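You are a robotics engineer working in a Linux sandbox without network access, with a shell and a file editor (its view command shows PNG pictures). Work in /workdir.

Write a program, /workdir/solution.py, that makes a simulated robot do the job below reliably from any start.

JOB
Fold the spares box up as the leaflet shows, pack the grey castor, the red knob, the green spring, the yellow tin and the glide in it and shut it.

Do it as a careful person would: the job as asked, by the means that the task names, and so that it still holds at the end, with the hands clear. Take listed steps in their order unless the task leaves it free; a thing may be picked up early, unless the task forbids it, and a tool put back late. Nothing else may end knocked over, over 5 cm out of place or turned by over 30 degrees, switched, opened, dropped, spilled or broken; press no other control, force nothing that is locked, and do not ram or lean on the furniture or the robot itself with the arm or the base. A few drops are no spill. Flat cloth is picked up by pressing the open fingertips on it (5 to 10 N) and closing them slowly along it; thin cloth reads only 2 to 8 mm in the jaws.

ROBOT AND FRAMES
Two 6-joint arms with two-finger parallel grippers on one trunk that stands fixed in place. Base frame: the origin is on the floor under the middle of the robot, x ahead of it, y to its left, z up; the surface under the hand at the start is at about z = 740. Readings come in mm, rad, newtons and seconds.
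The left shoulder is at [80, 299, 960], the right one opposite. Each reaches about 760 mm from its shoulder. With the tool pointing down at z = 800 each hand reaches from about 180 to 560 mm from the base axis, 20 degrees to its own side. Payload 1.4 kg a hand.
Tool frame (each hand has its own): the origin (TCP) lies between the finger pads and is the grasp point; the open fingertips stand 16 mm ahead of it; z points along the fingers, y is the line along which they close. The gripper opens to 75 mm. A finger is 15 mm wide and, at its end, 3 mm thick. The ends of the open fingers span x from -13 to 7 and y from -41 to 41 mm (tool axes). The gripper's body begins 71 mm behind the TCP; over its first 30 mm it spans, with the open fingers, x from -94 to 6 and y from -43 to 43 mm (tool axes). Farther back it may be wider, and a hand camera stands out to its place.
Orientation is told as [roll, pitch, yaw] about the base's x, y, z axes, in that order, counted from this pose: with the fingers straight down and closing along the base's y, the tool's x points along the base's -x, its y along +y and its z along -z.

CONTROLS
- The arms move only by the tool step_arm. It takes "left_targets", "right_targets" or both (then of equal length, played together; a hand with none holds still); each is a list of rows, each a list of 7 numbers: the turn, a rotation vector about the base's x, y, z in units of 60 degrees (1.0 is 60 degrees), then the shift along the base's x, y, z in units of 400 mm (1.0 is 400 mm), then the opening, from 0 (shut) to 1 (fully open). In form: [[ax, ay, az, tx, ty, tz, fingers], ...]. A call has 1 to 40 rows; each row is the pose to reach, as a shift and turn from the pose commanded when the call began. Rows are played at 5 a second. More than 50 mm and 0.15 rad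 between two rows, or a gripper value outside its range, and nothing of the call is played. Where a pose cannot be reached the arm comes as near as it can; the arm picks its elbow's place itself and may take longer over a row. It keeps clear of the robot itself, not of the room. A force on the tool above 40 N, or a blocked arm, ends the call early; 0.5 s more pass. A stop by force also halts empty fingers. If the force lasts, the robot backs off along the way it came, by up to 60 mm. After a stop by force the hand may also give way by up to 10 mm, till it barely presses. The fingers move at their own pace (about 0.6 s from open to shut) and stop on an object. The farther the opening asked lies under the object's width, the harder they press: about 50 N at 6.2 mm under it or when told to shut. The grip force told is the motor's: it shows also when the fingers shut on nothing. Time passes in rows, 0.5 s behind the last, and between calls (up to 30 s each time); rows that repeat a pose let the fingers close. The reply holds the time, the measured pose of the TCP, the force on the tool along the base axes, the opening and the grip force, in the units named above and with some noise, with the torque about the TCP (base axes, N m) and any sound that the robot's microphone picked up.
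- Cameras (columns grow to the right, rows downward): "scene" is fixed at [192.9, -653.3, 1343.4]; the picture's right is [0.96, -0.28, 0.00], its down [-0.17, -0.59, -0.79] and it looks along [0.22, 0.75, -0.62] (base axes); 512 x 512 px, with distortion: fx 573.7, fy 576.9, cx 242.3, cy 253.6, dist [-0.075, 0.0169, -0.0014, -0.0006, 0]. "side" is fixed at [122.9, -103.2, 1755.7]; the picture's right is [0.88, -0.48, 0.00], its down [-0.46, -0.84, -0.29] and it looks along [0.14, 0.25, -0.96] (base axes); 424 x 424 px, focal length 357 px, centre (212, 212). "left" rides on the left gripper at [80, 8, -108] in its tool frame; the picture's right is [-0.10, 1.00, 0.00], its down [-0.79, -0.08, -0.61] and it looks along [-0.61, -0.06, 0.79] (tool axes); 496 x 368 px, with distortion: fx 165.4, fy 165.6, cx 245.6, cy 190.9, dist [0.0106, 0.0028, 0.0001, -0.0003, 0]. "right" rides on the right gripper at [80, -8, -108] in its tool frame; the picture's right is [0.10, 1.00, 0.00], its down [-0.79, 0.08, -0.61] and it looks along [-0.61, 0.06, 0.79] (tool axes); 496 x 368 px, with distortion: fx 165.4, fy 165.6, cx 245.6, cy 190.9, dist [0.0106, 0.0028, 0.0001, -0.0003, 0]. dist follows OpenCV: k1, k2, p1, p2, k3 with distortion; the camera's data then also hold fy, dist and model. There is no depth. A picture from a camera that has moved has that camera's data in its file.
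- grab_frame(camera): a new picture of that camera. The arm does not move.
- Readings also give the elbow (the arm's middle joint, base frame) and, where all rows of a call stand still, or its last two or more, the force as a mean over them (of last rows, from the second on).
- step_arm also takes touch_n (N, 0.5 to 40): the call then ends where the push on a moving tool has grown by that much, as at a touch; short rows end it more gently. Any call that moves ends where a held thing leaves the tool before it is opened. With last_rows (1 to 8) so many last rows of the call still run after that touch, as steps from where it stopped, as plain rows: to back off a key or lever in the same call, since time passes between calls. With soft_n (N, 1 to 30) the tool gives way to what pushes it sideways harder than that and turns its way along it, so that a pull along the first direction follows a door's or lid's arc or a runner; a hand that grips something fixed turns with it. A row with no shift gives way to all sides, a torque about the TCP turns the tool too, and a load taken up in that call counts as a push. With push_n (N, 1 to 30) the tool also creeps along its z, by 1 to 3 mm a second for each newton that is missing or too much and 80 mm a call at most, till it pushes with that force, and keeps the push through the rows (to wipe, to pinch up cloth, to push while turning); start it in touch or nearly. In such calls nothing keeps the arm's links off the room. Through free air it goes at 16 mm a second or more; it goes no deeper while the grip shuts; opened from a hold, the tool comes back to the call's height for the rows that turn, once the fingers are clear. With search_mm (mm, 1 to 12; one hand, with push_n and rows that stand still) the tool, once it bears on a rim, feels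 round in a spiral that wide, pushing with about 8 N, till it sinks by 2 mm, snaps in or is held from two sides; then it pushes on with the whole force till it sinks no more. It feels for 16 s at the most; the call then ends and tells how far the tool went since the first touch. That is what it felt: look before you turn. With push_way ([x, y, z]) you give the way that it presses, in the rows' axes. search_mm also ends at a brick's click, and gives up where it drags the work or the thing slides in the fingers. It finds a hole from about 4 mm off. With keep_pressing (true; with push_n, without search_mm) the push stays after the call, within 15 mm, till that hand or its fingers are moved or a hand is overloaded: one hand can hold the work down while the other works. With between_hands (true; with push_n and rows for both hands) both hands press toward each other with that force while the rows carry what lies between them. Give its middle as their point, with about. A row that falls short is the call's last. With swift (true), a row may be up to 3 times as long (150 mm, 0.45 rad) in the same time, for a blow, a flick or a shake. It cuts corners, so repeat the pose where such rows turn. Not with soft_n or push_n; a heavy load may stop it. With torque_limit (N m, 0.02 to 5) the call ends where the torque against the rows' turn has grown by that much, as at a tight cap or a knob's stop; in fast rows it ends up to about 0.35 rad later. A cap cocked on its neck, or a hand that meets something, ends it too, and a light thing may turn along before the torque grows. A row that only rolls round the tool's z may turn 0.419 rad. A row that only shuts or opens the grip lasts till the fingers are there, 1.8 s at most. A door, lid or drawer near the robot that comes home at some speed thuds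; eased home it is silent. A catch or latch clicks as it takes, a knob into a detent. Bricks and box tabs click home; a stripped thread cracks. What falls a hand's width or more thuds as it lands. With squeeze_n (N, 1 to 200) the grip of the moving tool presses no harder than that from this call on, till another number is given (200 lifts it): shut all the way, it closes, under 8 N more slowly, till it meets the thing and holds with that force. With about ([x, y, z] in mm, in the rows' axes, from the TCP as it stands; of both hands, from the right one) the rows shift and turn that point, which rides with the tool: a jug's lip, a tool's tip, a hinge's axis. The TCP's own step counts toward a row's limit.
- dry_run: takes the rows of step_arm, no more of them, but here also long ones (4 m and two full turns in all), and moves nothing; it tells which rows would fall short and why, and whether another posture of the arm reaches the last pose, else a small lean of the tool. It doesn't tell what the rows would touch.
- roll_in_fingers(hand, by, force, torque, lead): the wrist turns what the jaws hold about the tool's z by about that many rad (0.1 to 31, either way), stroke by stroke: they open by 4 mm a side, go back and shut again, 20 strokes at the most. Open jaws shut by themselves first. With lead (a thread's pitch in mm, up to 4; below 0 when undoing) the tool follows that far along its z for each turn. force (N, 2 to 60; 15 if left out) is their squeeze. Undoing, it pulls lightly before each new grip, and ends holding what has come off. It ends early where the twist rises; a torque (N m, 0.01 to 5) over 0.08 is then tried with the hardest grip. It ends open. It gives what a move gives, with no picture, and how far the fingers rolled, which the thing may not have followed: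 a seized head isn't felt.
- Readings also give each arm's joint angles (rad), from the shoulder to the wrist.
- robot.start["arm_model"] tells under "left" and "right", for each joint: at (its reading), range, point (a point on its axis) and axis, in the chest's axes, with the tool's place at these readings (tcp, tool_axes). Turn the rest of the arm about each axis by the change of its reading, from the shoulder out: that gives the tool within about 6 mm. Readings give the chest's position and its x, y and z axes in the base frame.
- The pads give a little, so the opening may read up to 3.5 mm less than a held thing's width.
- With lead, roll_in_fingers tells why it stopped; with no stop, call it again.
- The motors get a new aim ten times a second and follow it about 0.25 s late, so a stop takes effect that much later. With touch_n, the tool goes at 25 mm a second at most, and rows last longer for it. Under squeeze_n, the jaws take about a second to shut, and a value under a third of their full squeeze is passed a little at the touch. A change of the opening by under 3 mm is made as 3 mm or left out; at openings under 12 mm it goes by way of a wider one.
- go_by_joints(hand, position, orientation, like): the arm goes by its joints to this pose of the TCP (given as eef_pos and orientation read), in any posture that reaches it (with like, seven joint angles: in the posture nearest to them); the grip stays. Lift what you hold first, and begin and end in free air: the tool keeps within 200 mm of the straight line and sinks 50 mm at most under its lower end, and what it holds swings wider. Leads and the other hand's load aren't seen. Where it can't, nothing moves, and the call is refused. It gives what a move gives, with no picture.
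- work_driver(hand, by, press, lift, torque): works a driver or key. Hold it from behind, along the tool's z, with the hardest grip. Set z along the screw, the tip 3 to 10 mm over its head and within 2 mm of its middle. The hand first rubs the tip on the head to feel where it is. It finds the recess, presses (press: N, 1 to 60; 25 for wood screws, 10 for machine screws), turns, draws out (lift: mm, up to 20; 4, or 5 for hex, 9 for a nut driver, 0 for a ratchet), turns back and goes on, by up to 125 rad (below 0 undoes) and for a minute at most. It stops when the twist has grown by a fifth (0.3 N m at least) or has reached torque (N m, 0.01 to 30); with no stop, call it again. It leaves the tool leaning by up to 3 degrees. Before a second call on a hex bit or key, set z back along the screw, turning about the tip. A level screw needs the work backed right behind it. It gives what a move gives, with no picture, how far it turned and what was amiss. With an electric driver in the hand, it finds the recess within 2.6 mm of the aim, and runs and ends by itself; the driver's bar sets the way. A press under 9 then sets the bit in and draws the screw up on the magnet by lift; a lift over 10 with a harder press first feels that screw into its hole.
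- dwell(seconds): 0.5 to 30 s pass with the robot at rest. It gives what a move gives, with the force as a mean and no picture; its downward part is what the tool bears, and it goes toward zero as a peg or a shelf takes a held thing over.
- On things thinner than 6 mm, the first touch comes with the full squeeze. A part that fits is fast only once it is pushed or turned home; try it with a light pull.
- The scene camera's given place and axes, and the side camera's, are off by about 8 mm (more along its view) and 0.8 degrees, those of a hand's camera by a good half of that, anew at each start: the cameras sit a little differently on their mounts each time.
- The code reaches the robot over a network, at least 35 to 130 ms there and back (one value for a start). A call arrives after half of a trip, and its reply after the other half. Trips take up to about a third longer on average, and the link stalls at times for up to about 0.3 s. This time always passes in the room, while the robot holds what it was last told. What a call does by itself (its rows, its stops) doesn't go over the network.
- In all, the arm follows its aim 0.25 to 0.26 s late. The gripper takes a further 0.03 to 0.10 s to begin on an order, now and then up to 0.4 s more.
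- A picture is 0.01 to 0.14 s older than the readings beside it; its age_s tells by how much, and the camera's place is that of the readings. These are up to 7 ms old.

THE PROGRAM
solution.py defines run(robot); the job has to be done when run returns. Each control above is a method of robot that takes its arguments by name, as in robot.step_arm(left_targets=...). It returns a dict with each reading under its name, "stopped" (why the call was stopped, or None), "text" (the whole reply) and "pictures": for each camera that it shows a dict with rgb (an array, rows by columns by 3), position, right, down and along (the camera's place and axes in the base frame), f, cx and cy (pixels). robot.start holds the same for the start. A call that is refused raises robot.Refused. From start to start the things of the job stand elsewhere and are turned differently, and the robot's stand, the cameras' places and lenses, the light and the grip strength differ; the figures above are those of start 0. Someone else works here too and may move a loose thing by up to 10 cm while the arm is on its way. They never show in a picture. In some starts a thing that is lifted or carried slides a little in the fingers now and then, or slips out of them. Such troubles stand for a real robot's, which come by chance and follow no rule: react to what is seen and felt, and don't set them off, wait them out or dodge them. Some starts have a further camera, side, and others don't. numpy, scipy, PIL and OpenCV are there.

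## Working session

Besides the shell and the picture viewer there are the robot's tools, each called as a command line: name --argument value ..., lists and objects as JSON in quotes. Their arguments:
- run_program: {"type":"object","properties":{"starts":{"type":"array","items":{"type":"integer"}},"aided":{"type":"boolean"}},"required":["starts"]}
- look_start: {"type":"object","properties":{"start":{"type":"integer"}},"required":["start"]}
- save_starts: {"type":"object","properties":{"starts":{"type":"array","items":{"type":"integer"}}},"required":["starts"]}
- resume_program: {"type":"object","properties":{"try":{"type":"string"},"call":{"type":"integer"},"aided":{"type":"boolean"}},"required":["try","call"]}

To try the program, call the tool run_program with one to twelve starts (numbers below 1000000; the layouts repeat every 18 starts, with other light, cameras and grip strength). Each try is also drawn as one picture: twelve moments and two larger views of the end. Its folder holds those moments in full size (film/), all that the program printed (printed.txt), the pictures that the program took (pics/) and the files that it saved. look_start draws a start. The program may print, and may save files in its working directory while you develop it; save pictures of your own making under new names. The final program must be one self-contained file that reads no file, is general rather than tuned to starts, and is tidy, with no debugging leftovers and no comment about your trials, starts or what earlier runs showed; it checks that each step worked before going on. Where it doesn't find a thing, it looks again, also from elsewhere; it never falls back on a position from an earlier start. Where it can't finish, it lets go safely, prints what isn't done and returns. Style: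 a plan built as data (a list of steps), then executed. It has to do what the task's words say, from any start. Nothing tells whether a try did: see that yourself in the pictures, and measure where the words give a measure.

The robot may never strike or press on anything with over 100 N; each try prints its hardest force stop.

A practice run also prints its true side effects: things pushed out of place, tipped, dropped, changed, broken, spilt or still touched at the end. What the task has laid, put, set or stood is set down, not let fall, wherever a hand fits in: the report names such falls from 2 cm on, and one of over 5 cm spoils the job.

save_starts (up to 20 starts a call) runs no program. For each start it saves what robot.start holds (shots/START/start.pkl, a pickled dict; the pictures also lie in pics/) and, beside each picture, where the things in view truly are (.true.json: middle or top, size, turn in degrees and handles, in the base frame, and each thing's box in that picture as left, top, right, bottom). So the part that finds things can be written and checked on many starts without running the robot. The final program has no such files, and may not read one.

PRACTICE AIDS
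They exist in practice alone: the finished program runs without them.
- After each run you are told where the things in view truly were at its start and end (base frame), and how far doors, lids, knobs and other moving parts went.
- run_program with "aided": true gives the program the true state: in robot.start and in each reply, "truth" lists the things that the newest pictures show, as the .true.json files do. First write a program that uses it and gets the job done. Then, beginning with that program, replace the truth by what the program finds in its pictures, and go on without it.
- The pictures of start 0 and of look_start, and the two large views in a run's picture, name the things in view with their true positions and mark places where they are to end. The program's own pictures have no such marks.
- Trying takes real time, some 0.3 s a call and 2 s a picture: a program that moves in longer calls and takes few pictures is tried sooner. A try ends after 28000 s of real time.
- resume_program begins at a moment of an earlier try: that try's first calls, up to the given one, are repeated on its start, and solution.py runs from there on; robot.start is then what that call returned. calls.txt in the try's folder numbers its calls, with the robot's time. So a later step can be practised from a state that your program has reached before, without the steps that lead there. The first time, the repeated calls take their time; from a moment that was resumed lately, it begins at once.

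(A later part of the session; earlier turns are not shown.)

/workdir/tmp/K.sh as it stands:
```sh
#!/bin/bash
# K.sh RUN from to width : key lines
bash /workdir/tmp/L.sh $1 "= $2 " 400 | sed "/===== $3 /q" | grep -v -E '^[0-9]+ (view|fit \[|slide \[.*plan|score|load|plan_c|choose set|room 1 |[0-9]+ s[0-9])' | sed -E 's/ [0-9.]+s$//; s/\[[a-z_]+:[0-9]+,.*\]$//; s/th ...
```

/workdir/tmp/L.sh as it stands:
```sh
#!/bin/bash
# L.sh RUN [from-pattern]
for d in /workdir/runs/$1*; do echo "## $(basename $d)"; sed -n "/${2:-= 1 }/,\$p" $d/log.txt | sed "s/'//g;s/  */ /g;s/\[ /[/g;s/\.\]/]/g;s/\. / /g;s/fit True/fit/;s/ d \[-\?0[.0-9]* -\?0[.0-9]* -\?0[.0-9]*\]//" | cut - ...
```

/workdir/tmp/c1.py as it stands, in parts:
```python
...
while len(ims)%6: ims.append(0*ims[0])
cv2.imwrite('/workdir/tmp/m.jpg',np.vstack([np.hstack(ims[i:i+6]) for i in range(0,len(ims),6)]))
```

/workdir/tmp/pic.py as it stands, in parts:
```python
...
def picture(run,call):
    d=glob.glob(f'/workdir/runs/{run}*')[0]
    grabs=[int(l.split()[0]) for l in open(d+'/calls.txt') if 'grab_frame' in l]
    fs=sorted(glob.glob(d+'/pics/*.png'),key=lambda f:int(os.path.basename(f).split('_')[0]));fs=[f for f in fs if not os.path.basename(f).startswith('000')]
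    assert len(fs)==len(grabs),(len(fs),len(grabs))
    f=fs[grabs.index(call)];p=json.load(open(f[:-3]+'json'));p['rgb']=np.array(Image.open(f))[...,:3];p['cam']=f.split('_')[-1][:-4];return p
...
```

```bash
cd /workdir; cat dev/harness.py | head -150; for s in 38 41 42; do bash tmp/K.sh 067_start$s 7 8 210 | head -60; done
```

```text
import sys; sys.path.insert(0,'/workdir/src')
import pickle,glob,time,os,traceback
from h_job import *
np.set_printoptions(precision=1,suppress=True,linewidth=160)
def draw(lens,frames,scale=2):
    im=cv2.resize(np.clip(lens.image[...,::-1],0,255).astype('u1'),None,fx=scale,fy=scale,interpolation=cv2.INTER_CUBIC)
    P=edge_points(frames);P=P[P[:,2]>20];P=P[cast(frames,P/P[:,2:])>P[:,2]-1]
    for u in (lens.pixels(P) if len(P) else []): cv2.circle(im,tuple(np.clip(np.round((u+.5)*scale-.5),-9999,9999).astype(int)),1,(255,0,0),-1)
    return im
SHORT=lambda k:k[11:].replace('left ','L').replace('right ','R').replace(' wall','').replace('wall ','').replace('lid ','').replace('front ear','fe').replace('back ear','be')
I=lambda v:np.round(v).astype(int)
yaw_of=lambda T:np.degrees(np.arctan2(T[1,0],T[0,0]))
class DevMixin:
    calls=0;truth={};verbose=True;now=0;echo=False;quiet=False;watch=None;seen={}
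    def log(s,*a):
        if s.quiet: return
        t=' '.join(map(str,(s.calls,*a)))
        if s.echo: print(t)
        if s.echo!='only':
            with open('log.txt','a') as f: f.write(t+'\n')
    def call(s,control,**kw):
        r=getattr(s.robot,control)(**kw);s.calls+=1
        if 'truth' in r and control=='grab_frame':
            s.truth=dict(s.truth,**{t['name']:t for t in r['truth']})
        if control!='grab_frame':
            s.truth={}
            extra=[l for l in r['text'].split('\n') if l and not l.startswith(('time_s','left_','right_','chest','left joints allow','right joints allow','stops so far'))]
            if extra or r['stopped']: s.log('!!',str(r['stopped'])[:90],*([str(extra)[:230]] if not r['stopped'] else [(a,I(r[a+'_force']),np.round(r[a+'_joint angles'],2).tolist()) for a in ('left','right') if a in r['stopped']]))
            s.now=r['time_s']
        return r
    def picture(s,arm):
        lens=super().picture(arm);lens.n=s.calls;return lens
    def adopt(s,lenses,share,belief,poses,least=0.45):
        x0=s.belief.x.copy();ok=super().adopt(lenses,share,belief,poses,least)
        for lens in lenses:
            V=inverse(lens.pose)@s.belief.box()
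            cv2.imwrite(f'v{lens.n:03d}.jpg',draw(lens,{k:V@T for k,T in panel_frames(s.belief.folds()).items()}))
        s.log('  fit',ok,[l.n for l in lenses],'%.2f'%share,'d',(s.belief.x-x0)[:3]*[1,1,57.3]);return ok
    def chosen(s,stroke,hold=None,arms=None):
        t=time.time();c,ch=s.choose(stroke,hold,arms)
        s.log('choose',stroke.moves.__qualname__.split('.')[1],round(c,2),*((ch[0].name,ch[1],ch[2]) if ch else ()),f'{time.time()-t:.1f}s')
        if ch is None: raise NoRoom('no room for the hands')
        return ch
    def plan_carry(s,name,*a):
        t=time.time();c=super().plan_carry(name,*a);s.log('plan_carry',name,c[0].name,c[1],len(c[2].options),f'{time.time()-t:.1f}s');return c
    def route(s,arm,goal,opening):
        t=time.time();r=super().route(arm,goal,opening);t=time.time()-t
        if t>2.5 or r is None or getattr(s,'routes',0): s.log('route',arm.name,r and [(len(l),*I(chain(arm.side,l[-1])[2][:3,3]).tolist()) for l in r],f'{t:.1f}s')
        return r
    def drive(s,*a,**k):
        n=s.calls;r=super().drive(*a,**k);s.log('  drive',round(a[3][0]),'->',round(r),'of',round(a[3][-1]),s.calls-n,'calls');return r
    def telling_views(s,arm,creases):
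        t=time.time();r=super().telling_views(arm,creases);T=inverse(s.belief.box())@r[0];s.log('  view',arm.name,len(r),I(T[:3,3]),round(yaw_of(T@rigid(DOWN))),f'{time.time()-t:.1f}s');return r
    def effort(s,strokes,goal,without=()):
        c=super().effort(strokes,goal,without);s.efforts.append('%.0f,%.0f,%.0f:%.1f%s'%(*goal*[1,1,57.3],c,'*'*len(without)));return c
    def make_room(s,strokes,easy):
        s.efforts=[];t=time.time()
        try: super().make_room(strokes,easy)
        finally: s.log('room',len(s.efforts),*(s.efforts if len(s.efforts)<7 else s.efforts[:3]+s.efforts[-3:]),f'{time.time()-t:.0f}s')
    def pick(s,names,strokes,easy):
        s.efforts=[];t=time.time();n=super().pick(names,strokes,easy);s.log('pick',n,*s.efforts[:4],f'{time.time()-t:.0f}s');return n
    def shift_box(s,way):
        s.log('shift',*[I(w*[1,1,57.3]) for w in way]);super().shift_box(way)
    def slide(s,way):
        s.log('slide');super().slide(way)
    def set_aside(s,name,*a):
        s.log('aside',name);super().set_aside(name,*a)
    def sight(s,arm,name):
        match=Spare.match;sc=[]
        def spy(sp,lens,*a,**k):
            r=match(sp,lens,*a,**k);sc.append('%.2f'%r[0]);cv2.imwrite(f's{lens.n:03d}.jpg',np.clip(lens.image[...,::-1],0,255).astype('u1'));return r
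        Spare.match=spy
        try: d=super().sight(arm,name)
        finally: Spare.match=match;s.log('  score',*sc)
        s.log('  sight',name,'%.1f'%d,s.spare_error(name));return d
    def spare_error(s,name):
        t=s.truth.get(name+' wheels' if 'castor' in name else name);b=s.truth.get('spares box');p=s.spares[name].pose
        if p is None: return 'none'
        o=f'{I(p[:2,3])}/{yaw_of(p):.0f}'
        if t: o+=f" true {I(t['centre'])}"
        if name in s.truth: o+=f"/{(s.truth[name]['yaw']+90):.0f} tilt {s.truth[name]['tilt']}"
        return o
    def inspect(s,guesses=()):
        try: return super().inspect(guesses)
        finally: s.log('B',s.believed());s.log('T',s.true('scene',*['side']*('side' in s.robot.start['pictures'])) if s.aided else '')
    def turn_ear(s,*a):
        super().turn_ear(*a);s.log('B',s.believed());s.log('T',s.true('scene',*['side']*('side' in s.robot.start['pictures']),'left','right') if s.aided else '')
    def check_load(s,arm,name):
        s.log('  load',arm.width);super().check_load(arm,name)
    @property
    def aided(s): return 'truth' in s.robot.start
    def true(s,*cams):
        for c in cams*s.aided: s.call('grab_frame',camera=c)
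        T=dict(s.truth);b=T.get('spares box',{})
        for side in ('left','right'):
            e=T.get(f'spares box {side} front ear',T.get(f'spares box {side} back ear'))
            if b and e and f'spares box {side} side' not in T:
                p=spin(2,-rad(b['yaw']))@(np.array(e['centre'])-b['centre'])
                if abs(e['now'])<5: T[f'spares box {side} side~']={'now':np.degrees(np.arctan2(p[2],abs(p[0])-96.6))}
        return ' '.join(map(str,[*I(b.get('centre',[0,0])[:2]),b.get('yaw'),*(['tilt',b['tilt']] if b.get('tilt') else []),*[f"{SHORT(k)}={t['now']:.0f}" for k,t in sorted(T.items()) if k.startswith('spares') and 'now' in t and abs(t['now'])>=.8]]))
    def believed(s):
        x=s.belief.x;return f'{x[0]:.0f} {x[1]:.0f} {np.degrees(x[2]):.1f} '+' '.join(sorted(f"{SHORT('spares box '+k)}={v:.0f}" for k,v in s.belief.folds().items() if abs(v)>1.8))
    def note(s,what,arm):
        B=s.belief.box()
        s.log(what,I(apply(inverse(B)@arm.pose(),arm.at)),'plan',I(apply(inverse(B)@arm.plan,arm.at)),'w%.1f'%arm.width,I(B[:3,:3].T@arm.push[:3]),'F',I(-B[:3,:3].T@arm.force),s.true(arm.name,'scene') if what[0]=='*' else s.true('scene') if what[0]=='#' else '')
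    def save(s):
        d={k:v for k,v in s.__dict__.items() if k!='robot'};pickle.dump(d,open(f'state{s.calls}.pkl','wb'))
    @classmethod
    def resume(cls,robot,run,call):
        s=cls.__new__(cls);s.__dict__=pickle.load(open(glob.glob(f'/workdir/runs/{run}*/state{call}.pkl')[0],'rb'));s.robot=robot;return s
    def work(s,first=None,last=99,tries=99,limit=999,stop=(0,1)):
        t0=time.time()
        for k in range(getattr(s,'step',0) if first is None else first,min(last+1,len(PLAN))):
            step=PLAN[k];s.step=k;s.save();s.log('=====',k,step.what,'t=%.0f'%s.now,'real=%.0f'%(time.time()-t0))
            for _ in range(min(tries,step.tries)):
                try:
                    if getattr(s,step.action.__name__)(*step.arguments): break
                except Exception as e:
                    s.log('TROUBLE' if isinstance(e,Trouble) else 'CRASH',str(e)[:70],[f'{x.name}:{x.lineno}' for x in traceback.extract_tb(e.__traceback__)][1:6])
                    try: s.recover()
                    except Exception as e: s.log('TROUBLE again',e,[f'{x.name}:{x.lineno}' for x in traceback.extract_tb(e.__traceback__)][1:6])
                if time.time()-t0>limit*60: break
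            else:
                s.log('FAILED');print('failed at',k,step.what)
                if k in stop: break
            if time.time()-t0>limit*60: s.log('TIMEUP');print('time up at',k);break
            if k==0:
                for n in s.spares: s.log(n,s.spare_error(n))
        s.step=k+1;s.save();s.let_go();s.log('END','t=%.0f'%s.now,'real=%.0f'%(time.time()-t0),'cpu=%.0f'%time.process_time(),s.true('scene'))
class Dev(DevMixin,Job): pass
class Fake:
    """offline robot: goes where it is told"""
    class Refused(Exception): pass
    def __init__(s):
        s.start={'pictures':pickle.load(open('/workdir/shots/0/start.pkl','rb'))['pictures']}
        for n,side in (('left',1),('right',-1)):
            s.start.update({n+'_orientation':[0,0,0],n+'_eef_pos':[300,320*side,946],n+'_force':[0,0,0],n+'_width':75})
class Trace:
    """plays a few moves at a time and logs both hands"""
    every=1;tracing=False;cam='scene'
    def follow(s,arm,moves,holder=None):
        if not s.tracing: return super().follow(arm,moves,holder)
        for k in range(0,len(moves),s.every):
            super().follow(arm,moves[k:k+s.every],holder);s.play(**getattr(s,'opts',{}))
            B=s.belief.box();tip=lambda a:apply(inverse(B)@a.pose(),a.at);bead=lambda a:apply(a.foot(a.calibration),arm_beads(a.side,a.bent_joints()+a.calibration[:6],a.width))
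            m=moves[k:k+s.every][-1];o=s.other(arm)
            s.log([round(v) for v in m.folds.values()],I(tip(arm)),I(tip(arm)-apply(inverse(B)@arm.plan,arm.at)),'w%.0f'%arm.width,'F',I(-B[:3,:3].T@arm.force),I(B[:3,:3].T@arm.push[:3]),*(('H',I(tip(o)),I(-B[:3,:3].T@o.force),'g%.0f'%arm_gap(bead(arm),bead(o)[None])[0]) if o.push.any() else ()),s.true(s.cam if s.cam else arm.name).replace('.0',''))
class TDev(Trace,Dev): pass
def brief(f):
    def g(robot):
## 067_start38
490 ===== 7 raise the back wall t=1057
490 choose lifting_lid 0.98 left [1 220 1 -30 0.5] [0 15 -45 0 0]
493 hold [-6 13 6] plan [0 15 3] w0.0 [0 0 -11] F [2 2 -16] 
497 wing [-91 218 26] plan [-91 220 27] w2.7 [0 0 0] F [-1 -1 0] 
500 *lifted [-93 124 133] plan [-91 125 136] w2.7 [0 -2 1] F [3 -4 4] 396 -16 -7.0 back=55 front=90 inner=98 Lbe=88 Lwing=91 Lside=90 lid=7 Rbe=87 top=82
509 B 403 -13 -7.1 Lbe=92 Lfe=91 Lside=89 Lwing=91 Rbe=89 Rfe=87 Rside=90 Rwing=92 back=19 flap=72 front=88 inner=90 lid=6 top=90
511 T 396 -16 -7.0 back=19 Lbe=88 Lwing=91 Lside=90 lid=6 flap=72 Rbe=87 Rwing=90
511 choose swinging_lid 2.02 left [0 -30 -30 0] [25 -10 0 0 28]
514 hold [26 -11 10] plan [25 -10 4] w0.0 [0 0 -11] F [4 2 -17] 
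520 *back up [-3 34 162] plan [0 38 164] w0.0 [0 -3 -1] F [4 -4 0] 397 -18 -6.0 back=90 front=90 inner=98 Lwing=91 lid=24 flap=72 Rbe=90 Rside=88 top=82
528 B 405 -17 -5.6 Lbe=92 Lfe=91 Lside=89 Lwing=91 Rbe=89 Rfe=87 Rside=90 Rwing=93 back=43 flap=72 front=88 inner=90 lid=5 top=90
530 T 397 -18 -6.0 back=40 Lbe=88 Lwing=91 lid=9 flap=72 Rbe=88 Rwing=90
530 ===== 8 pack the grey castor t=1151
## 067_start41
670 ===== 7 raise the back wall t=1470
670 choose lifting_lid 0.08 left [1 220 -1 -30 0] [0 15 -45 0 0]
673 hold [-5 13 5] plan [0 15 3] w0.0 [0 0 -11] F [1 2 -15] 
678 wing [-107 221 19] plan [-107 220 23] w2.7 [0 0 0] F [1 0 -1] 
681 *lifted [-121 132 115] plan [-107 130 134] w2.7 [0 -2 1] F [2 -4 8] 396 -18 -5.0 tilt 1 back=16 front=90 inner=93 Lbe=88 Lwing=53 Lside=90 Rbe=76 Rside=89 top=86
690 B 403 -20 -4.7 Lbe=92 Lfe=91 Lside=90 Lwing=54 Rbe=87 Rfe=86 Rside=90 Rwing=93 back=10 flap=65 front=88 inner=90 lid=8 top=91
692 T 395 -18 -4.0 back=1 Lbe=88 Lwing=54 Lside=90 lid=22 flap=66 Rbe=77 Rwing=90
692 choose swinging_lid 1.88 left [0 -30 -42 0] [0 -10 0 0 28]
695 hold [-3 -14 6] plan [0 -10 4] w0.0 [0 0 -11] F [0 0 -16] 
702 *back up [-3 36 162] plan [0 37 163] w0.0 [0 -2 -1] F [4 -3 -2] 395 -18 -5.0 back=5 front=90 inner=93 Lbe=88 Lside=90 flap=81 Rbe=77 Rfe=90 Rside=89 top=86
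710 fit False [707, 710] 0.47
722 B 403 -21 -5.0 Lbe=92 Lfe=91 Lside=90 Lwing=53 Rbe=86 Rfe=86 Rside=90 Rwing=93 back=14 flap=66 front=89 inner=90 lid=16 top=91
724 T 395 -18 -5.0 back=1 front=90 inner=93 Lbe=88 Lwing=54 lid=35 flap=66 Rfe=90 Rwing=90 top=86
724 choose swinging_lid 1.79 left [0 -30 -42 0] [0 -10 0 0 28]
727 hold [-6 -14 6] plan [0 -10 4] w0.0 [0 0 -11] F [2 3 -16] 
733 *back up [-2 38 162] plan [0 37 163] w0.0 [0 -1 0] F [3 -1 -1] 396 -19 -5.0 back=6 front=90 inner=93 Lbe=88 Lside=90 flap=80 Rbe=77 Rfe=90 Rside=89 top=86
741 fit False [738, 741] 0.60
753 B 403 -22 -5.3 Lbe=92 Lfe=91 Lside=90 Lwing=54 Rbe=86 Rfe=86 Rside=90 Rwing=94 back=17 flap=67 front=90 inner=90 lid=15 top=91
755 T 395 -19 -5.0 back=1 front=90 inner=93 Lbe=88 Lwing=54 lid=38 flap=66 Rbe=77 Rfe=90 Rwing=90 top=86
755 choose swinging_lid 1.85 left [0 -30 -30 0] [0 -10 0 0 28]
758 hold [-6 -13 5] plan [0 -10 4] w0.0 [0 0 -11] F [0 2 -17] 
764 *back up [-3 37 161] plan [0 38 164] w0.0 [0 -1 0] F [3 -1 1] 395 -19 -5.0 front=90 inner=93 Lbe=88 Lside=90 lid=37 Rbe=77 Rfe=90 Rwing=90 Rside=89 top=86
772 B 403 -23 -5.3 Lbe=92 Lfe=91 Lside=89 Lwing=54 Rbe=85 Rfe=86 Rside=90 Rwing=95 back=18 flap=69 front=90 inner=90 lid=9 top=91
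774 T 395 -19 -5.0 Lbe=88 Lwing=54 Lside=90 lid=37 flap=66 Rbe=77 Rwing=90
774 choose swinging_lid 1.83 left [0 -30 -42 0] [0 -10 0 0 28]
777 hold [-4 -15 6] plan [0 -10 4] w0.0 [0 0 -11] F [2 3 -16] 
784 *back up [-3 35 162] plan [0 37 163] w0.0 [0 -2 -1] F [2 0 -2] 395 -19 -5.0 back=5 front=90 inner=93 Lbe=88 Lside=90 flap=80 Rbe=77 Rfe=90 Rside=89 top=86
792 fit False [789, 792] 0.58
804 B 403 -22 -5.9 Lbe=92 Lfe=91 Lside=90 Lwing=54 Rbe=85 Rfe=86 Rside=90 Rwing=95 back=20 flap=69 front=90 inner=90 lid=13 top=91
806 T 395 -19 -6.0 back=2 front=90 inner=93 Lbe=88 Lwing=53 lid=40 flap=66 Rfe=90 Rwing=90 top=86
806 choose swinging_lid 1.79 left [0 -30 -30 0] [0 -10 0 0 28]
809 hold [-6 -13 5] plan [0 -10 4] w0.0 [0 0 -11] F [1 2 -15] 
815 *back up [-3 36 162] plan [0 38 164] w0.0 [0 -1 0] F [4 0 0] 395 -20 -6.0 front=90 inner=93 Lbe=88 Lfe=90 Lside=90 lid=39 Rbe=77 Rfe=90 Rside=89 top=86
823 fit False [820, 823] 0.58
835 B 403 -22 -6.2 Lbe=92 Lfe=91 Lside=90 Lwing=53 Rbe=84 Rfe=86 Rside=90 Rwing=95 back=18 flap=71 front=90 inner=90 lid=13 top=91
837 T 395 -20 -6.0 front=90 inner=93 Lbe=88 Lfe=90 Lwing=53 lid=39 flap=66 Rfe=90 Rwing=90 top=86
837 choose swinging_lid 1.8 left [0 -30 -30 0] [0 -10 0 0 28]
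840 hold [-5 -13 5] plan [0 -10 4] w0.0 [0 0 -11] F [0 2 -16] 
846 *back up [-2 35 162] plan [0 38 164] w0.0 [0 -1 0] F [3 -1 1] 395 -20 -6.0 front=90 inner=93 Lbe=88 Lfe=90 Lside=90 lid=39 Rbe=77 Rfe=90 Rside=89 top=86
854 fit False [851, 854] 0.59
866 B 403 -22 -6.6 Lbe=92 Lfe=91 Lside=90 Lwing=53 Rbe=83 Rfe=86 Rside=91 Rwing=95 back=16 flap=73 front=91 inner=90 lid=15 top=91
868 T 395 -20 -6.0 front=90 inner=93 Lbe=88 Lwing=53 lid=39 flap=66 Rbe=77 Rfe=90 Rwing=90 top=86
868 FAILED
868 ===== 8 pack the grey castor t=1974
## 067_start42
584 ===== 7 raise the back wall t=1239
584 choose lifting_lid 0.96 left [1 220 1 -30 0.5] [0 15 45 0 28]
587 hold [-6 11 7] plan [0 15 5] w0.0 [0 0 -11] F [3 3 -17] 
591 wing [-92 219 26] plan [-91 220 27] w2.7 [0 0 0] F [1 -1 -2] 
594 *lifted [-92 130 121] plan [-91 125 136] w2.7 [0 -2 1] F [1 -6 11] 407 -40 -3.0 tilt 5 back=9 front=89 inner=91 Lbe=88 Lfe=90 Lwing=92 Lside=89 lid=58 top=88
603 B 404 -40 -2.3 Lbe=92 Lfe=91 Lside=89 Lwing=92 Rbe=86 Rfe=87 Rside=91 Rwing=93 flap=58 front=90 inner=90 lid=19 top=90
605 T 407 -40 -3.0 Lbe=88 Lwing=92 Lside=89 lid=22 flap=58 Rbe=67 Rwing=90
605 choose lifting_lid 0.96 left [1 220 1 -30 0.5] [0 15 45 0 28]
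608 hold [-5 13 8] plan [0 15 5] w0.0 [0 0 -11] F [0 1 -14] 
612 wing [-92 220 26] plan [-91 220 27] w2.7 [0 0 0] F [1 0 -2] 
615 *lifted [-93 133 124] plan [-91 125 136] w2.7 [0 -2 1] F [3 -6 10] 406 -39 -3.0 tilt 6 back=10 front=89 inner=92 Lbe=88 Lfe=90 Lwing=93 Lside=89 lid=64 top=88
624 B 404 -38 -2.2 Lbe=92 Lfe=91 Lside=89 Lwing=92 Rbe=86 Rfe=86 Rside=91 Rwing=93 back=7 flap=57 front=89 inner=90 lid=16 top=90
626 T 406 -38 -3.0 Lbe=88 Lwing=92 lid=26 flap=45 Rbe=68 Rwing=90 Rside=89
626 choose lifting_lid 0.95 left [1 220 1 -30 0.5] [0 15 45 0 28]
629 hold [-5 11 8] plan [0 15 5] w0.0 [0 0 -11] F [3 3 -15] 
633 wing [-91 220 27] plan [-91 220 27] w2.7 [0 0 0] F [0 1 -1] 
636 *lifted [-91 135 123] plan [-91 125 136] w2.7 [0 -2 1] F [2 -6 10] 407 -37 -3.0 tilt 5 back=10 front=89 inner=92 Lbe=88 Lfe=90 Lwing=94 Lside=89 lid=65 Rside=89 top=88
645 B 403 -35 -2.7 Lbe=92 Lfe=91 Lside=89 Lwing=93 Rbe=86 Rfe=86 Rside=90 Rwing=93 back=12 flap=56 front=88 inner=90 lid=9 top=90
647 T 406 -36 -3.0 Lbe=88 Lwing=92 Lside=89 lid=26 flap=45 Rbe=70 Rwing=90
647 choose swinging_lid 1.85 left [0 -30 -42 0] [0 -10 0 0 28]
650 hold [-7 -11 6] plan [0 -10 4] w0.0 [0 0 -11] F [3 3 -15] 
656 *back up [-2 33 165] plan [0 37 163] w0.0 [0 -2 -1] F [3 -1 0] 406 -36 -3.0 back=5 front=90 inner=92 Lbe=88 Lfe=90 Lside=89 flap=72 Rbe=71 Rside=89 top=87
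664 fit False [661, 664] 0.58
676 B 404 -36 -2.8 Lbe=92 Lfe=91 Lside=89 Lwing=93 Rbe=86 Rfe=86 Rside=91 Rwing=93 back=14 flap=55 front=90 inner=90 lid=17 top=90
678 T 406 -36 -3.0 front=90 inner=92 Lbe=88 Lwing=92 Lside=89 lid=38 flap=59 Rwing=90 top=87
678 choose swinging_lid 1.78 left [0 -30 -42 0] [0 -10 0 0 28]
681 hold [-6 -12 6] plan [0 -10 4] w0.0 [0 0 -11] F [1 3 -13] 
687 *back up [-1 35 165] plan [0 37 163] w0.0 [0 -1 0] F [3 -2 0] 406 -36 -3.0 back=4 front=90 inner=92 Lbe=88 Lfe=90 Lside=89 flap=70 Rbe=73 Rside=89 top=87
695 fit False [692, 695] 0.56
707 B 404 -36 -3.0 Lbe=92 Lfe=91 Lside=89 Lwing=92 Rbe=85 Rfe=87 Rside=91 Rwing=93 back=17 flap=55 front=90 inner=90 lid=16 top=90
709 T 406 -37 -3.0 front=90 inner=92 Lbe=88 Lwing=92 lid=40 flap=59 Rwing=90 top=87
709 choose swinging_lid 1.81 left [0 -30 -42 0] [0 -10 0 0 28]
712 hold [-5 -12 6] plan [0 -10 4] w0.0 [0 0 -11] F [0 2 -15] 
718 *back up [-2 33 166] plan [0 37 163] w0.0 [0 -1 0] F [2 -1 0] 406 -36 -3.0 back=2 front=90 inner=92 Lbe=88 Lfe=90 Lside=89 flap=74 Rbe=73 Rside=89 top=87
726 fit False [723, 726] 0.57
738 B 404 -36 -3.2 Lbe=92 Lfe=91 Lside=88 Lwing=93 Rbe=85 Rfe=87 Rside=91 Rwing=94 back=19 flap=57 front=90 inner=90 lid=14 top=91
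740 T 406 -37 -4.0 front=90 inner=92 Lbe=88 Lwing=92 lid=41 flap=59 Rwing=90 top=87
740 choose swinging_lid 1.8 left [0 -30 -42 0] [0 -10 0 0 28]
743 hold [-5 -13 6] plan [0 -10 4] w0.0 [0 0 -11] F [3 3 -14] 
749 *back up [-1 33 166] plan [0 37 163] w0.0 [0 -1 0] F [0 -1 0] 406 -37 -4.0 back=3 front=90 inner=92 Lbe=88 Lfe=90 Lside=89 flap=71 Rbe=75 Rside=89 top=87
757 fit False [754, 757] 0.56
769 B 404 -37 -3.5 Lbe=92 Lfe=91 Lside=89 Lwing=93 Rbe=85 Rfe=87 Rside=91 Rwing=93 back=18 flap=58 front=90 inner=90 lid=16 top=91
771 T 406 -37 -4.0 front=90 inner=92 Lbe=88 Lwing=92 lid=42 flap=59 Rwing=90 top=87
771 FAILED
771 ===== 8 pack the grey castor t=1686
```

```bash
cd /workdir; for s in 36 37 38 39 41 42 43 45 46 49 50 52; do echo "## $s"; python3 - <<E
import re,glob
f=glob.glob('/workdir/runs/067_start$s*/log.txt')[0]
last={};o=[]
for l in open(f):
    p=l.split()
    if '=====' in l: o.append('|'+p[2]+'|')
    if len(p)>1 and p[1]=='B': continue
    for k,v in re.findall(r'([LR][bf]e)=(-?\d+)',l):
        v=int(v)
        if k not in last or abs(last[k]-v)>2: o.append(f'{p[0]}:{k}={v}');last[k]=v
    if '===== 8' in l: break
print(' '.join(o))
E
done
```

```text
## 36
|0| |1| 86:Rbe=-25 86:Rfe=-25 96:Rbe=-9 110:Rfe=-9 175:Lbe=-69 175:Lfe=-69 186:Lbe=-35 186:Lfe=-35 202:Rbe=-28 202:Rfe=-28 213:Rbe=-11 |2| |3| 240:Rbe=88 254:Rfe=87 268:Lbe=18 282:Lbe=88 296:Lfe=19 310:Lfe=88 |4| 320:Lfe=94 320:Rbe=79 320:Rfe=94 327:Rfe=91 330:Lfe=90 |5| |6| |7| 699:Rbe=82 732:Rbe=86 |8|
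## 37
|0| |1| 67:Rbe=-70 67:Rfe=-70 90:Rfe=-34 98:Rbe=-34 187:Lbe=-47 187:Lfe=-40 197:Lbe=-23 |2| |3| 224:Lfe=-20 224:Rbe=69 238:Rbe=88 252:Lbe=46 267:Lbe=83 282:Lfe=89 297:Rfe=19 311:Rfe=88 |4| |5| |6| |7| 534:Lbe=87 545:Lbe=83 |8|
## 38
|0| |1| 80:Rbe=-71 80:Rfe=-71 90:Rfe=-34 96:Rbe=-34 140:Lbe=-41 140:Lfe=-36 150:Lbe=-20 |2| 163:Lfe=-17 |3| 177:Rfe=19 191:Rfe=88 205:Lbe=45 220:Lbe=88 234:Lfe=88 272:Rbe=70 286:Rbe=88 |4| 296:Lfe=95 296:Rbe=80 303:Lfe=91 |5| |6| |7| 500:Rbe=87 520:Rbe=90 |8|
## 39
|0| |1| 69:Rbe=-71 69:Rfe=-67 79:Rfe=-32 100:Rbe=-33 141:Lbe=-78 141:Lfe=-78 151:Lfe=-38 |2| 164:Lbe=-38 |3| 178:Rfe=73 192:Rfe=86 206:Rbe=88 221:Lbe=17 236:Lbe=89 251:Lfe=18 265:Lfe=88 |4| 275:Rbe=83 275:Rfe=90 300:Lfe=91 300:Rbe=78 313:Lfe=97 313:Rfe=95 321:Lfe=89 330:Rbe=61 330:Rfe=87 362:Rbe=64 368:Rbe=61 368:Rfe=90 396:Lfe=84 396:Rfe=86 414:Rbe=70 423:Lfe=88 423:Rbe=60 433:Rfe=90 448:Rfe=86 460:Rbe=70 487:Rfe=90 502:Rfe=86 541:Rfe=90 556:Rfe=86 585:Rbe=67 595:Rfe=90 610:Rbe=70 610:Rfe=86 |5| |6| |7| 816:Rbe=82 847:Rbe=88 |8|
## 41
|0| |1| 65:Rbe=-78 65:Rfe=-78 75:Rbe=-37 87:Rfe=-37 183:Lbe=-76 183:Lfe=-76 193:Lbe=-36 193:Lfe=-36 |2| |3| 234:Rbe=87 249:Rfe=86 263:Lbe=18 277:Lbe=88 291:Lfe=18 306:Lfe=88 |4| 316:Rbe=76 316:Rfe=90 |5| |6| |7| |8|
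## 42
|0| |1| 144:Lbe=-73 144:Lfe=-73 154:Lbe=-34 154:Lfe=-35 236:Rbe=-28 236:Rfe=-28 246:Rfe=-11 |2| 259:Rbe=-11 |3| 273:Rbe=46 287:Rbe=83 302:Rfe=87 316:Lbe=19 331:Lbe=88 346:Lfe=19 360:Lfe=88 |4| 370:Lfe=95 370:Rbe=69 370:Rfe=96 373:Lfe=92 373:Rbe=64 373:Rfe=92 |5| |6| |7| 605:Rbe=67 647:Rbe=70 687:Rbe=73 |8|
## 43
|0| |1| 71:Rbe=-36 71:Rfe=-36 81:Rbe=-14 81:Rfe=-14 157:Lbe=-77 157:Lfe=-77 167:Lbe=-37 167:Lfe=-37 |2| |3| 194:Rfe=86 208:Lbe=18 223:Lbe=88 237:Lfe=23 251:Lfe=88 303:Rbe=87 |4| 313:Rbe=70 313:Rfe=94 316:Rbe=66 320:Rfe=90 338:Rbe=69 367:Rbe=64 385:Rbe=69 |5| |6| |7| 601:Rbe=72 632:Rbe=80 663:Rbe=83 726:Rbe=87 |8|
## 45
|0| |1| 151:Rbe=-59 151:Rfe=-54 161:Rfe=-25 168:Rbe=-28 209:Lbe=-77 209:Lfe=-77 219:Lbe=-37 |2| 233:Lfe=-37 |3| 248:Rbe=69 262:Rbe=85 277:Rfe=88 291:Lbe=18 306:Lbe=88 321:Lfe=18 335:Lfe=88 |4| 345:Rbe=71 354:Rbe=68 |5| |6| |7| 583:Rbe=71 625:Rbe=74 634:Rbe=78 |8|
## 46
|0| |1| 77:Rbe=-77 77:Rfe=-77 89:Rbe=-37 103:Rfe=-37 171:Lbe=-43 171:Lfe=-37 181:Lbe=-21 |2| |3| 208:Lfe=-18 208:Rbe=87 223:Rfe=87 237:Lbe=27 251:Lbe=89 265:Lfe=89 |4| 275:Rbe=72 275:Rfe=90 285:Rbe=69 332:Lfe=86 332:Rfe=86 361:Lfe=90 396:Lfe=86 399:Lfe=94 399:Rfe=94 403:Lfe=89 403:Rfe=87 427:Lfe=92 450:Rbe=66 450:Rfe=90 460:Lfe=89 460:Rfe=87 466:Rbe=63 475:Rfe=82 487:Rbe=69 504:Rfe=87 561:Lfe=92 588:Lfe=89 |5| 653:Rfe=90 |6| |7| 792:Rbe=75 806:Rfe=87 |8|
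## 49
|0| |1| 92:Lbe=-59 92:Lfe=-59 102:Lbe=-31 117:Lbe=-78 117:Lfe=-78 127:Lbe=-39 133:Lfe=-39 182:Rbe=-30 182:Rfe=-30 192:Rfe=-12 |2| |3| 219:Rbe=84 233:Rfe=87 247:Lbe=17 261:Lbe=88 276:Lfe=18 291:Lfe=88 |4| 301:Rbe=72 301:Rfe=95 304:Rbe=69 308:Rfe=90 |5| |6| |7| 559:Rbe=72 601:Rbe=75 632:Rbe=80 |8|
## 50
|0| |1| 64:Lbe=-74 64:Lfe=-74 76:Lbe=-35 89:Lfe=-35 159:Rbe=-51 159:Rfe=-43 169:Rbe=-26 |2| 182:Rfe=-22 |3| 196:Rbe=46 211:Rbe=88 225:Rfe=89 239:Lbe=70 253:Lbe=88 268:Lfe=70 282:Lfe=88 |4| 292:Lfe=93 299:Lfe=90 |5| |6| |7| |8|
## 52
|0| |1| 92:Lbe=-64 92:Lfe=-64 103:Lfe=-33 116:Lbe=-33 178:Rbe=-41 178:Rfe=-39 188:Rfe=-17 |2| 201:Rbe=-18 |3| 215:Rbe=49 229:Rbe=85 243:Rfe=87 257:Lbe=20 272:Lbe=88 287:Lfe=20 302:Lfe=86 |4| 337:Lfe=98 337:Rbe=67 337:Rfe=93 340:Lfe=93 340:Rbe=63 345:Lfe=90 345:Rbe=67 345:Rfe=90 |5| |6| |7| 664:Rbe=70 706:Rbe=73 748:Rbe=77 |8|
```

```bash
cd /workdir; for s in 36 37 38 41 42 43 45 49 50 52; do bash tmp/K.sh 067_start$s 4 5 200 | head -11; done
```

```text
## 067_start36
310 ===== 4 raise the front and roll the inner wall in till its tabs click t=694
310 choose rolling_front 1.11 right [0 1 0] [0 15 0 0 -28]
313 hold [-6 20 6] plan [0 15 4] w0.0 [0 0 -11] F [1 -3 -17] 
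320 *over [0 -59 64] plan [0 -61 63] w52.0 [0 0 -4] F [1 1 -5] 414 -9 7.0 front=91 inner=14 Lbe=88 Lfe=94 Lside=87 Rbe=79 Rfe=94 top=68
323 *sunk [0 -60 35] plan [0 -61 39] w52.0 [0 0 -7] F [1 1 -6] 414 -9 7.0 front=91 inner=21 Lbe=88 Lfe=93 Lside=91 Rbe=78 Rfe=93 top=98
327 *sunk [-2 -62 4] plan [0 -61 6] w36.0 [0 0 -8] F [-5 -3 -10] 414 -9 7.0 front=90 inner=51 Lbe=88 Lfe=92 Lside=91 Rbe=78 Rfe=91 top=98
330 *rolled [-4 -75 6] plan [0 -74 15] w8.5 [0 0 0] F [-1 -2 4] 414 -9 7.0 front=90 inner=109 Lbe=88 Lfe=90 Lside=90 Rbe=78 Rfe=90 top=71
336 *eased [-3 -75 4] plan [0 -74 7] w9.2 [0 0 -11] F [2 0 -10] 414 -9 7.0 front=90 inner=102 Lbe=88 Lfe=90 Lside=90 Rbe=78 Rfe=90 top=78
339 choose holding 0.0 right [0 -71 90 0 0] None
343 !! None [heard: click, click]
## 067_start37
311 ===== 4 raise the front and roll the inner wall in till its tabs click t=690
311 choose rolling_front 1.46 right [0 1 0] [-25 55 45 -20 -28]
314 hold [-31 58 10] plan [-25 55 8] w0.0 [0 0 -11] F [1 -5 -14] 
321 *over [-6 -61 60] plan [0 -61 63] w52.0 [0 0 -4] F [0 1 -5] 398 -85 8.0 front=90 inner=22 Lbe=83 Lfe=90 Lside=88 Rbe=88 Rfe=90 top=67
324 *sunk [-6 -63 33] plan [0 -61 39] w52.0 [1 0 -7] F [0 0 -6] 398 -85 8.0 front=90 inner=27 Lbe=83 Lfe=90 Lside=90 Rbe=88 Rfe=90 top=98
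328 *sunk [-8 -62 5] plan [0 -61 6] w36.8 [1 0 -8] F [2 -1 -9] 398 -85 8.0 front=90 inner=50 Lbe=83 Lfe=90 Lside=90 Rbe=88 Rfe=90 top=98
331 *rolled [-8 -75 8] plan [0 -74 15] w8.5 [0 0 0] F [-3 -2 5] 398 -85 8.0 tilt 1 back=1 front=90 inner=110 Lbe=83 Lfe=90 Lside=90 Rbe=88 Rfe=90 top=70
337 *eased [-7 -76 5] plan [0 -74 7] w9.3 [0 0 -11] F [3 0 -13] 398 -85 8.0 front=90 inner=104 Lbe=83 Lfe=90 Lside=90 Rbe=88 Rfe=90 top=76
340 choose holding 0.0 right [0 -71 90 0 0] None
344 !! None [heard: click, click]
## 067_start38
286 ===== 4 raise the front and roll the inner wall in till its tabs click t=636
286 choose rolling_front 1.1 right [0 1 0] [-25 15 0 0 -28]
289 hold [-30 19 6] plan [-25 15 4] w0.0 [0 0 -11] F [-1 -3 -16] 
296 *over [-2 -59 61] plan [0 -60 63] w52.1 [0 0 -4] F [0 0 -5] 396 -17 7.0 front=90 inner=15 Lbe=88 Lfe=95 Lside=87 Rbe=80 Rfe=90 top=72
299 *sunk [-3 -61 36] plan [0 -60 39] w52.1 [0 0 -7] F [-1 1 -6] 396 -17 7.0 front=90 inner=23 Lbe=88 Lfe=93 Lside=90 Rbe=80 Rfe=90 top=98
303 *sunk [-5 -62 5] plan [0 -61 6] w35.4 [1 0 -8] F [-1 -2 -9] 396 -17 7.0 front=90 inner=52 Lbe=88 Lfe=91 Lside=90 Rbe=80 Rfe=90 top=98
306 *rolled [-5 -76 6] plan [0 -74 15] w8.4 [0 0 0] F [-2 -2 5] 396 -17 7.0 front=90 inner=110 Lbe=88 Lfe=90 Lside=90 Rbe=80 Rfe=90 top=70
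312 *eased [-5 -75 5] plan [0 -74 7] w9.2 [0 0 -11] F [-1 -1 -12] 396 -17 7.0 front=90 inner=102 Lbe=88 Lfe=90 Lside=90 Rbe=80 Rfe=90 top=78
315 choose holding 0.0 right [0 -71 90 0 0] None
319 !! None [heard: click, click]
## 067_start41
306 ===== 4 raise the front and roll the inner wall in till its tabs click t=658
306 choose rolling_front 0.99 right [0 1 0] [0 15 0 0 -28]
309 hold [-5 19 6] plan [0 15 4] w0.0 [0 0 -11] F [1 -4 -17] 
316 *over [-3 -60 61] plan [0 -61 63] w52.0 [0 0 -4] F [2 1 -5] 394 -7 6.0 front=90 inner=14 Lbe=88 Lfe=90 Lside=88 Rbe=76 Rfe=90 top=73
319 *sunk [-3 -60 35] plan [0 -61 39] w52.0 [0 0 -7] F [0 0 -6] 394 -7 6.0 front=90 inner=22 Lbe=88 Lfe=90 Lside=90 Rbe=76 Rfe=90 top=98
323 *sunk [-5 -61 4] plan [0 -61 6] w36.5 [1 0 -8] F [2 0 -9] 394 -7 6.0 front=90 inner=50 Lbe=88 Lfe=90 Lside=90 Rbe=76 Rfe=90 top=97
326 *rolled [-6 -75 5] plan [0 -74 15] w8.3 [0 0 0] F [-4 -2 6] 394 -7 6.0 front=90 inner=110 Lbe=88 Lfe=90 Lside=90 Rbe=75 Rfe=90 top=70
332 *eased [-5 -75 5] plan [0 -74 7] w9.2 [0 0 -11] F [-2 -1 -12] 394 -7 6.0 front=90 inner=105 Lbe=88 Lfe=90 Lside=90 Rbe=75 Rfe=90 top=76
335 choose holding 0.0 right [0 -71 90 0 0] None
339 !! None [heard: click, click]
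## 067_start42
360 ===== 4 raise the front and roll the inner wall in till its tabs click t=800
360 choose rolling_front 1.16 right [0 1 0] [0 15 0 0 -28]
363 hold [-4 18 4] plan [0 15 4] w0.0 [0 0 -11] F [-2 -2 -15] 
370 *over [-3 -62 63] plan [0 -61 63] w52.1 [0 0 -4] F [1 1 -4] 407 -43 -3.0 front=91 inner=15 Lbe=88 Lfe=95 Lside=87 Rbe=69 Rfe=96 top=70
373 *sunk [-3 -62 29] plan [0 -61 39] w52.1 [0 0 -7] F [0 1 -4] 407 -43 -3.0 front=90 inner=34 Lbe=88 Lfe=92 Lside=90 Rbe=64 Rfe=92 top=95
377 *sunk [-4 -62 5] plan [0 -61 6] w36.1 [0 0 -8] F [-3 -2 -8] 407 -43 -3.0 front=89 inner=52 Lbe=88 Lfe=90 Lside=90 Rbe=63 Rfe=90 top=96
380 *rolled [-5 -75 7] plan [0 -74 15] w8.4 [0 0 0] F [-5 -3 6] 408 -43 -3.0 front=90 inner=110 Lbe=88 Lfe=90 Lside=89 Rbe=63 Rfe=90 top=70
386 *eased [-4 -75 6] plan [0 -74 7] w9.1 [0 0 -11] F [-2 -2 -13] 407 -43 -3.0 front=90 inner=103 Lbe=88 Lfe=90 Lside=89 Rbe=63 Rfe=90 top=78
389 choose holding 0.0 right [0 -71 90 0 0] None
393 !! None [heard: click, click]
## 067_start43
303 ===== 4 raise the front and roll the inner wall in till its tabs click t=645
303 choose rolling_front 1.03 right [0 1 0] [0 15 0 0 -28]
306 hold [-4 18 6] plan [0 15 4] w0.0 [0 0 -11] F [2 -2 -15] 
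313 *over [0 -62 61] plan [0 -60 63] w52.0 [0 0 -4] F [-2 2 -6] 404 -11 0.0 front=90 inner=14 Lbe=88 Lfe=90 Lside=89 Rbe=70 Rfe=94 top=75
316 *sunk [0 -60 31] plan [0 -60 39] w52.4 [0 0 -7] F [-1 1 -6] 404 -11 0.0 front=90 inner=27 Lbe=88 Lfe=90 Lside=90 Rbe=66 Rfe=93 top=98
320 *sunk [-1 -60 5] plan [0 -61 6] w38.4 [0 0 -8] F [1 1 -10] 404 -11 0.0 front=89 inner=48 Lbe=88 Lfe=90 Lside=90 Rbe=66 Rfe=90 top=97
323 *rolled [-1 -76 6] plan [0 -74 15] w8.8 [0 0 0] F [-2 -1 4] 404 -11 0.0 front=90 inner=110 Lbe=88 Lfe=90 Lside=89 Rbe=66 Rfe=90 top=70
329 *eased [-1 -75 6] plan [0 -74 7] w8.8 [0 0 -11] F [2 1 -13] 404 -11 0.0 front=90 inner=110 Lbe=88 Lfe=90 Lside=89 Rbe=66 Rfe=90 top=70
332 choose holding 0.0 right [0 -71 90 0 0] None
338 *pressed [-1 -71 59] plan [0 -71 56] w0.0 [0 0 -19] F [0 -2 -25] 404 -11 0.0 front=90 inner=108 Lbe=88 Lfe=90 Lside=89 Rbe=69 Rfe=90 Rside=90 top=70
## 067_start45
335 ===== 4 raise the front and roll the inner wall in till its tabs click t=747
335 choose rolling_front 0.95 right [0 1 0] [0 15 0 0 -28]
338 hold [-3 17 5] plan [0 15 4] w0.0 [0 0 -11] F [-1 -2 -14] 
345 *over [-2 -59 59] plan [0 -60 63] w52.0 [0 0 -4] F [4 4 -4] 415 24 -3.0 front=90 inner=14 Lbe=88 Lfe=90 Lside=89 Rbe=71 Rfe=90 Rside=89 top=74
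348 *sunk [-3 -61 31] plan [0 -60 39] w52.0 [0 0 -7] F [6 4 -5] 415 24 -3.0 front=90 inner=26 Lbe=88 Lfe=90 Lside=90 Rbe=69 Rfe=90 Rside=90 top=98
350 !! stopped in row 4 (right hand): the held thing left the tool; 
351 !! stopped in row 1 (right hand): the held thing left the tool; 
354 *sunk [-5 -63 4] plan [0 -61 6] w36.9 [0 0 -8] F [0 -1 -11] 414 23 -3.0 front=88 inner=52 Lbe=88 Lfe=90 Lside=90 Rbe=68 Rfe=90 Rside=90 top=96
357 *rolled [-4 -77 5] plan [0 -74 15] w8.3 [0 0 0] F [-5 -4 4] 415 23 -3.0 front=90 inner=110 Lbe=88 Lfe=90 Lside=90 Rbe=67 Rfe=90 Rside=90 top=70
363 *eased [-4 -76 4] plan [0 -74 7] w9.1 [0 0 -11] F [2 1 -12] 415 23 -3.0 front=90 inner=102 Lbe=88 Lfe=90 Lside=90 Rbe=67 Rfe=90 Rside=90 top=78
## 067_start49
291 ===== 4 raise the front and roll the inner wall in till its tabs click t=623
291 choose rolling_front 1.36 right [20 1 0] [0 15 0 0 -28]
294 hold [-4 18 5] plan [0 15 4] w0.0 [0 0 -11] F [1 -3 -15] 
301 *over [20 -58 62] plan [20 -60 63] w52.0 [0 0 -4] F [-1 0 -4] 405 -18 -5.0 front=90 inner=14 Lbe=88 Lfe=90 Lside=90 Rbe=72 Rfe=95 top=73
304 *sunk [19 -60 33] plan [20 -60 39] w52.0 [0 0 -7] F [-1 0 -5] 405 -18 -5.0 front=90 inner=24 Lbe=88 Lfe=90 Lside=90 Rbe=69 Rfe=93 top=98
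308 *sunk [17 -62 5] plan [20 -61 6] w35.3 [0 0 -8] F [-3 -2 -9] 405 -18 -5.0 front=90 inner=52 Lbe=88 Lfe=90 Lside=90 Rbe=69 Rfe=90 top=98
311 *rolled [17 -76 6] plan [20 -74 15] w8.5 [0 0 0] F [-3 -3 5] 405 -18 -5.0 front=90 inner=110 Lbe=88 Lfe=90 Lside=90 Rbe=69 Rfe=90 top=70
317 *eased [17 -75 5] plan [20 -74 7] w9.2 [0 0 -11] F [1 0 -12] 405 -18 -5.0 front=90 inner=104 Lbe=88 Lfe=90 Lside=90 Rbe=69 Rfe=90 top=77
320 choose holding 0.0 right [0 -71 90 0 0] None
324 !! None [heard: click, click]
## 067_start50
282 ===== 4 raise the front and roll the inner wall in till its tabs click t=626
282 choose rolling_front 1.36 left [0 -1 0] [0 55 -135 0 -28]
285 hold [5 61 7] plan [0 55 5] w0.0 [0 0 -11] F [1 -2 -16] 
292 *over [1 -61 59] plan [0 -60 63] w52.1 [0 0 -4] F [1 1 -4] 403 60 167.0 front=90 inner=14 Lbe=88 Lfe=93 Rbe=88 Rfe=90 Rside=89 top=75
295 *sunk [2 -60 32] plan [0 -60 39] w52.1 [0 0 -7] F [-1 1 -6] 403 60 167.0 front=90 inner=23 Lbe=88 Lfe=92 Rbe=88 Rfe=90 Rside=90 top=98
299 *sunk [4 -63 4] plan [0 -61 6] w37.4 [0 0 -8] F [-1 0 -10] 403 60 167.0 front=89 inner=50 Lbe=88 Lfe=90 Rbe=88 Rfe=90 Rside=90 top=97
302 *rolled [5 -76 9] plan [0 -74 15] w8.4 [0 0 0] F [4 -3 4] 403 60 167.0 tilt 1 back=2 front=90 inner=110 Lbe=88 Lfe=90 Rbe=88 Rfe=90 Rside=90 top=70
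308 *eased [4 -76 4] plan [0 -74 7] w9.1 [0 0 -11] F [1 -1 -12] 402 60 167.0 front=90 inner=104 Lbe=88 Lfe=90 Rbe=88 Rfe=90 Rside=90 top=76
311 choose holding 0.0 left [0 -71 90 0 0] None
315 !! None [heard: click, click]
## 067_start52
302 ===== 4 raise the front and roll the inner wall in till its tabs click t=664
302 aside glide
305 sight glide 1.8 [422 356]/0 true [417 354 760]/215 tilt 0
307 sight glide 0.0 [422 356]/0 true [417 354 760]/215 tilt 0
308 down [-31 392 21] plan [-30 392 21] w46.0 [0 0 0] F [0 -1 -2] 
315 *set [-19 461 22] plan [-16 462 21] w9.8 [0 0 -2] F [-1 0 -3] 397 -37 -8.0 inner=2 Lfe=86 top=8
317 sight glide 15.7 [442 423]/0 true [437 421 760]/180 tilt 0
317 shift [399 -37 -8] [405 -15 7]
317 choose dragging 0.0 right [1 0 -1 0] None
324 *dragged [-107 1 30] plan [-99 0 34] w2.0 [0 0 0] F [-2 -4 -4] 394 -13 8.0 inner=2 Lbe=88 Lfe=86 Lside=84 Rbe=84 Rfe=87 top=8
```

```bash
cd /workdir; cat > tmp/pp.py <<'E'
# pp.py RUN:call,call+RUN2:.. width cols [crop l,t,r,b]
import sys,glob,os,cv2,numpy as np
ims=[]
for spec in sys.argv[1].split('+'):
    run,ids=spec.split(':');d=glob.glob(f'/workdir/runs/{run}*')[0]
    grabs=[int(l.split()[0]) for l in open(d+'/calls.txt') if 'grab_frame' in l]
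    fs=sorted(glob.glob(d+'/pics/*.png'),key=lambda f:int(os.path.basename(f).split('_')[0]));fs=[f for f in fs if not os.path.basename(f).startswith('000')]
    grabs=grabs[len(grabs)-len(fs):]
    for i in ids.split(','):
        k=int(np.argmin([abs(g-int(i)) for g in grabs]));im=cv2.imread(fs[k])
        if len(sys.argv)>4 and 'scene' in fs[k]:
            l,t,r,b=map(int,sys.argv[4].split(','));im=im[t:b,l:r]
        w=int(sys.argv[2]);h=int(w*.75);sc=min(w/im.shape[1],h/im.shape[0]);im=cv2.resize(im,None,fx=sc,fy=sc,interpolation=cv2.INTER_CUBIC)
        o=np.zeros((h,w,3),'u1');o[:im.shape[0],:im.shape[1]]=im[:h,:w]
        cv2.putText(o,run[-2:]+' '+str(grabs[k]),(5,18),0,.6,(0,0,255),2);ims.append(o)
c=int(sys.argv[3])
while len(ims)%c: ims.append(0*ims[0])
cv2.imwrite('/workdir/tmp/m.jpg',np.vstack([np.hstack(ims[i:i+c]) for i in range(0,len(ims),c)]))
E
sed -n '355,375p' runs/067_start42/calls.txt | cut -c1-100; python3 tmp/pp.py 067_start42:366,369,370,372 620 2 120,100,400,310
```

```text
355 798.0 s step_arm
356 799.8 s step_arm
357 799.9 s grab_frame
358 800.0 s grab_frame
359 800.1 s grab_frame
360 800.2 s grab_frame
361 805.0 s step_arm
362 805.1 s grab_frame
363 807.9 s step_arm
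364 808.9 s step_arm
365 811.8 s step_arm
366 811.9 s grab_frame
367 820.7 s step_arm
368 822.9 s step_arm
369 823.0 s grab_frame
370 823.0 s grab_frame
371 824.9 s step_arm
372 824.9 s grab_frame
373 825.0 s grab_frame
374 826.2 s step_arm
375 827.6 s step_arm
```

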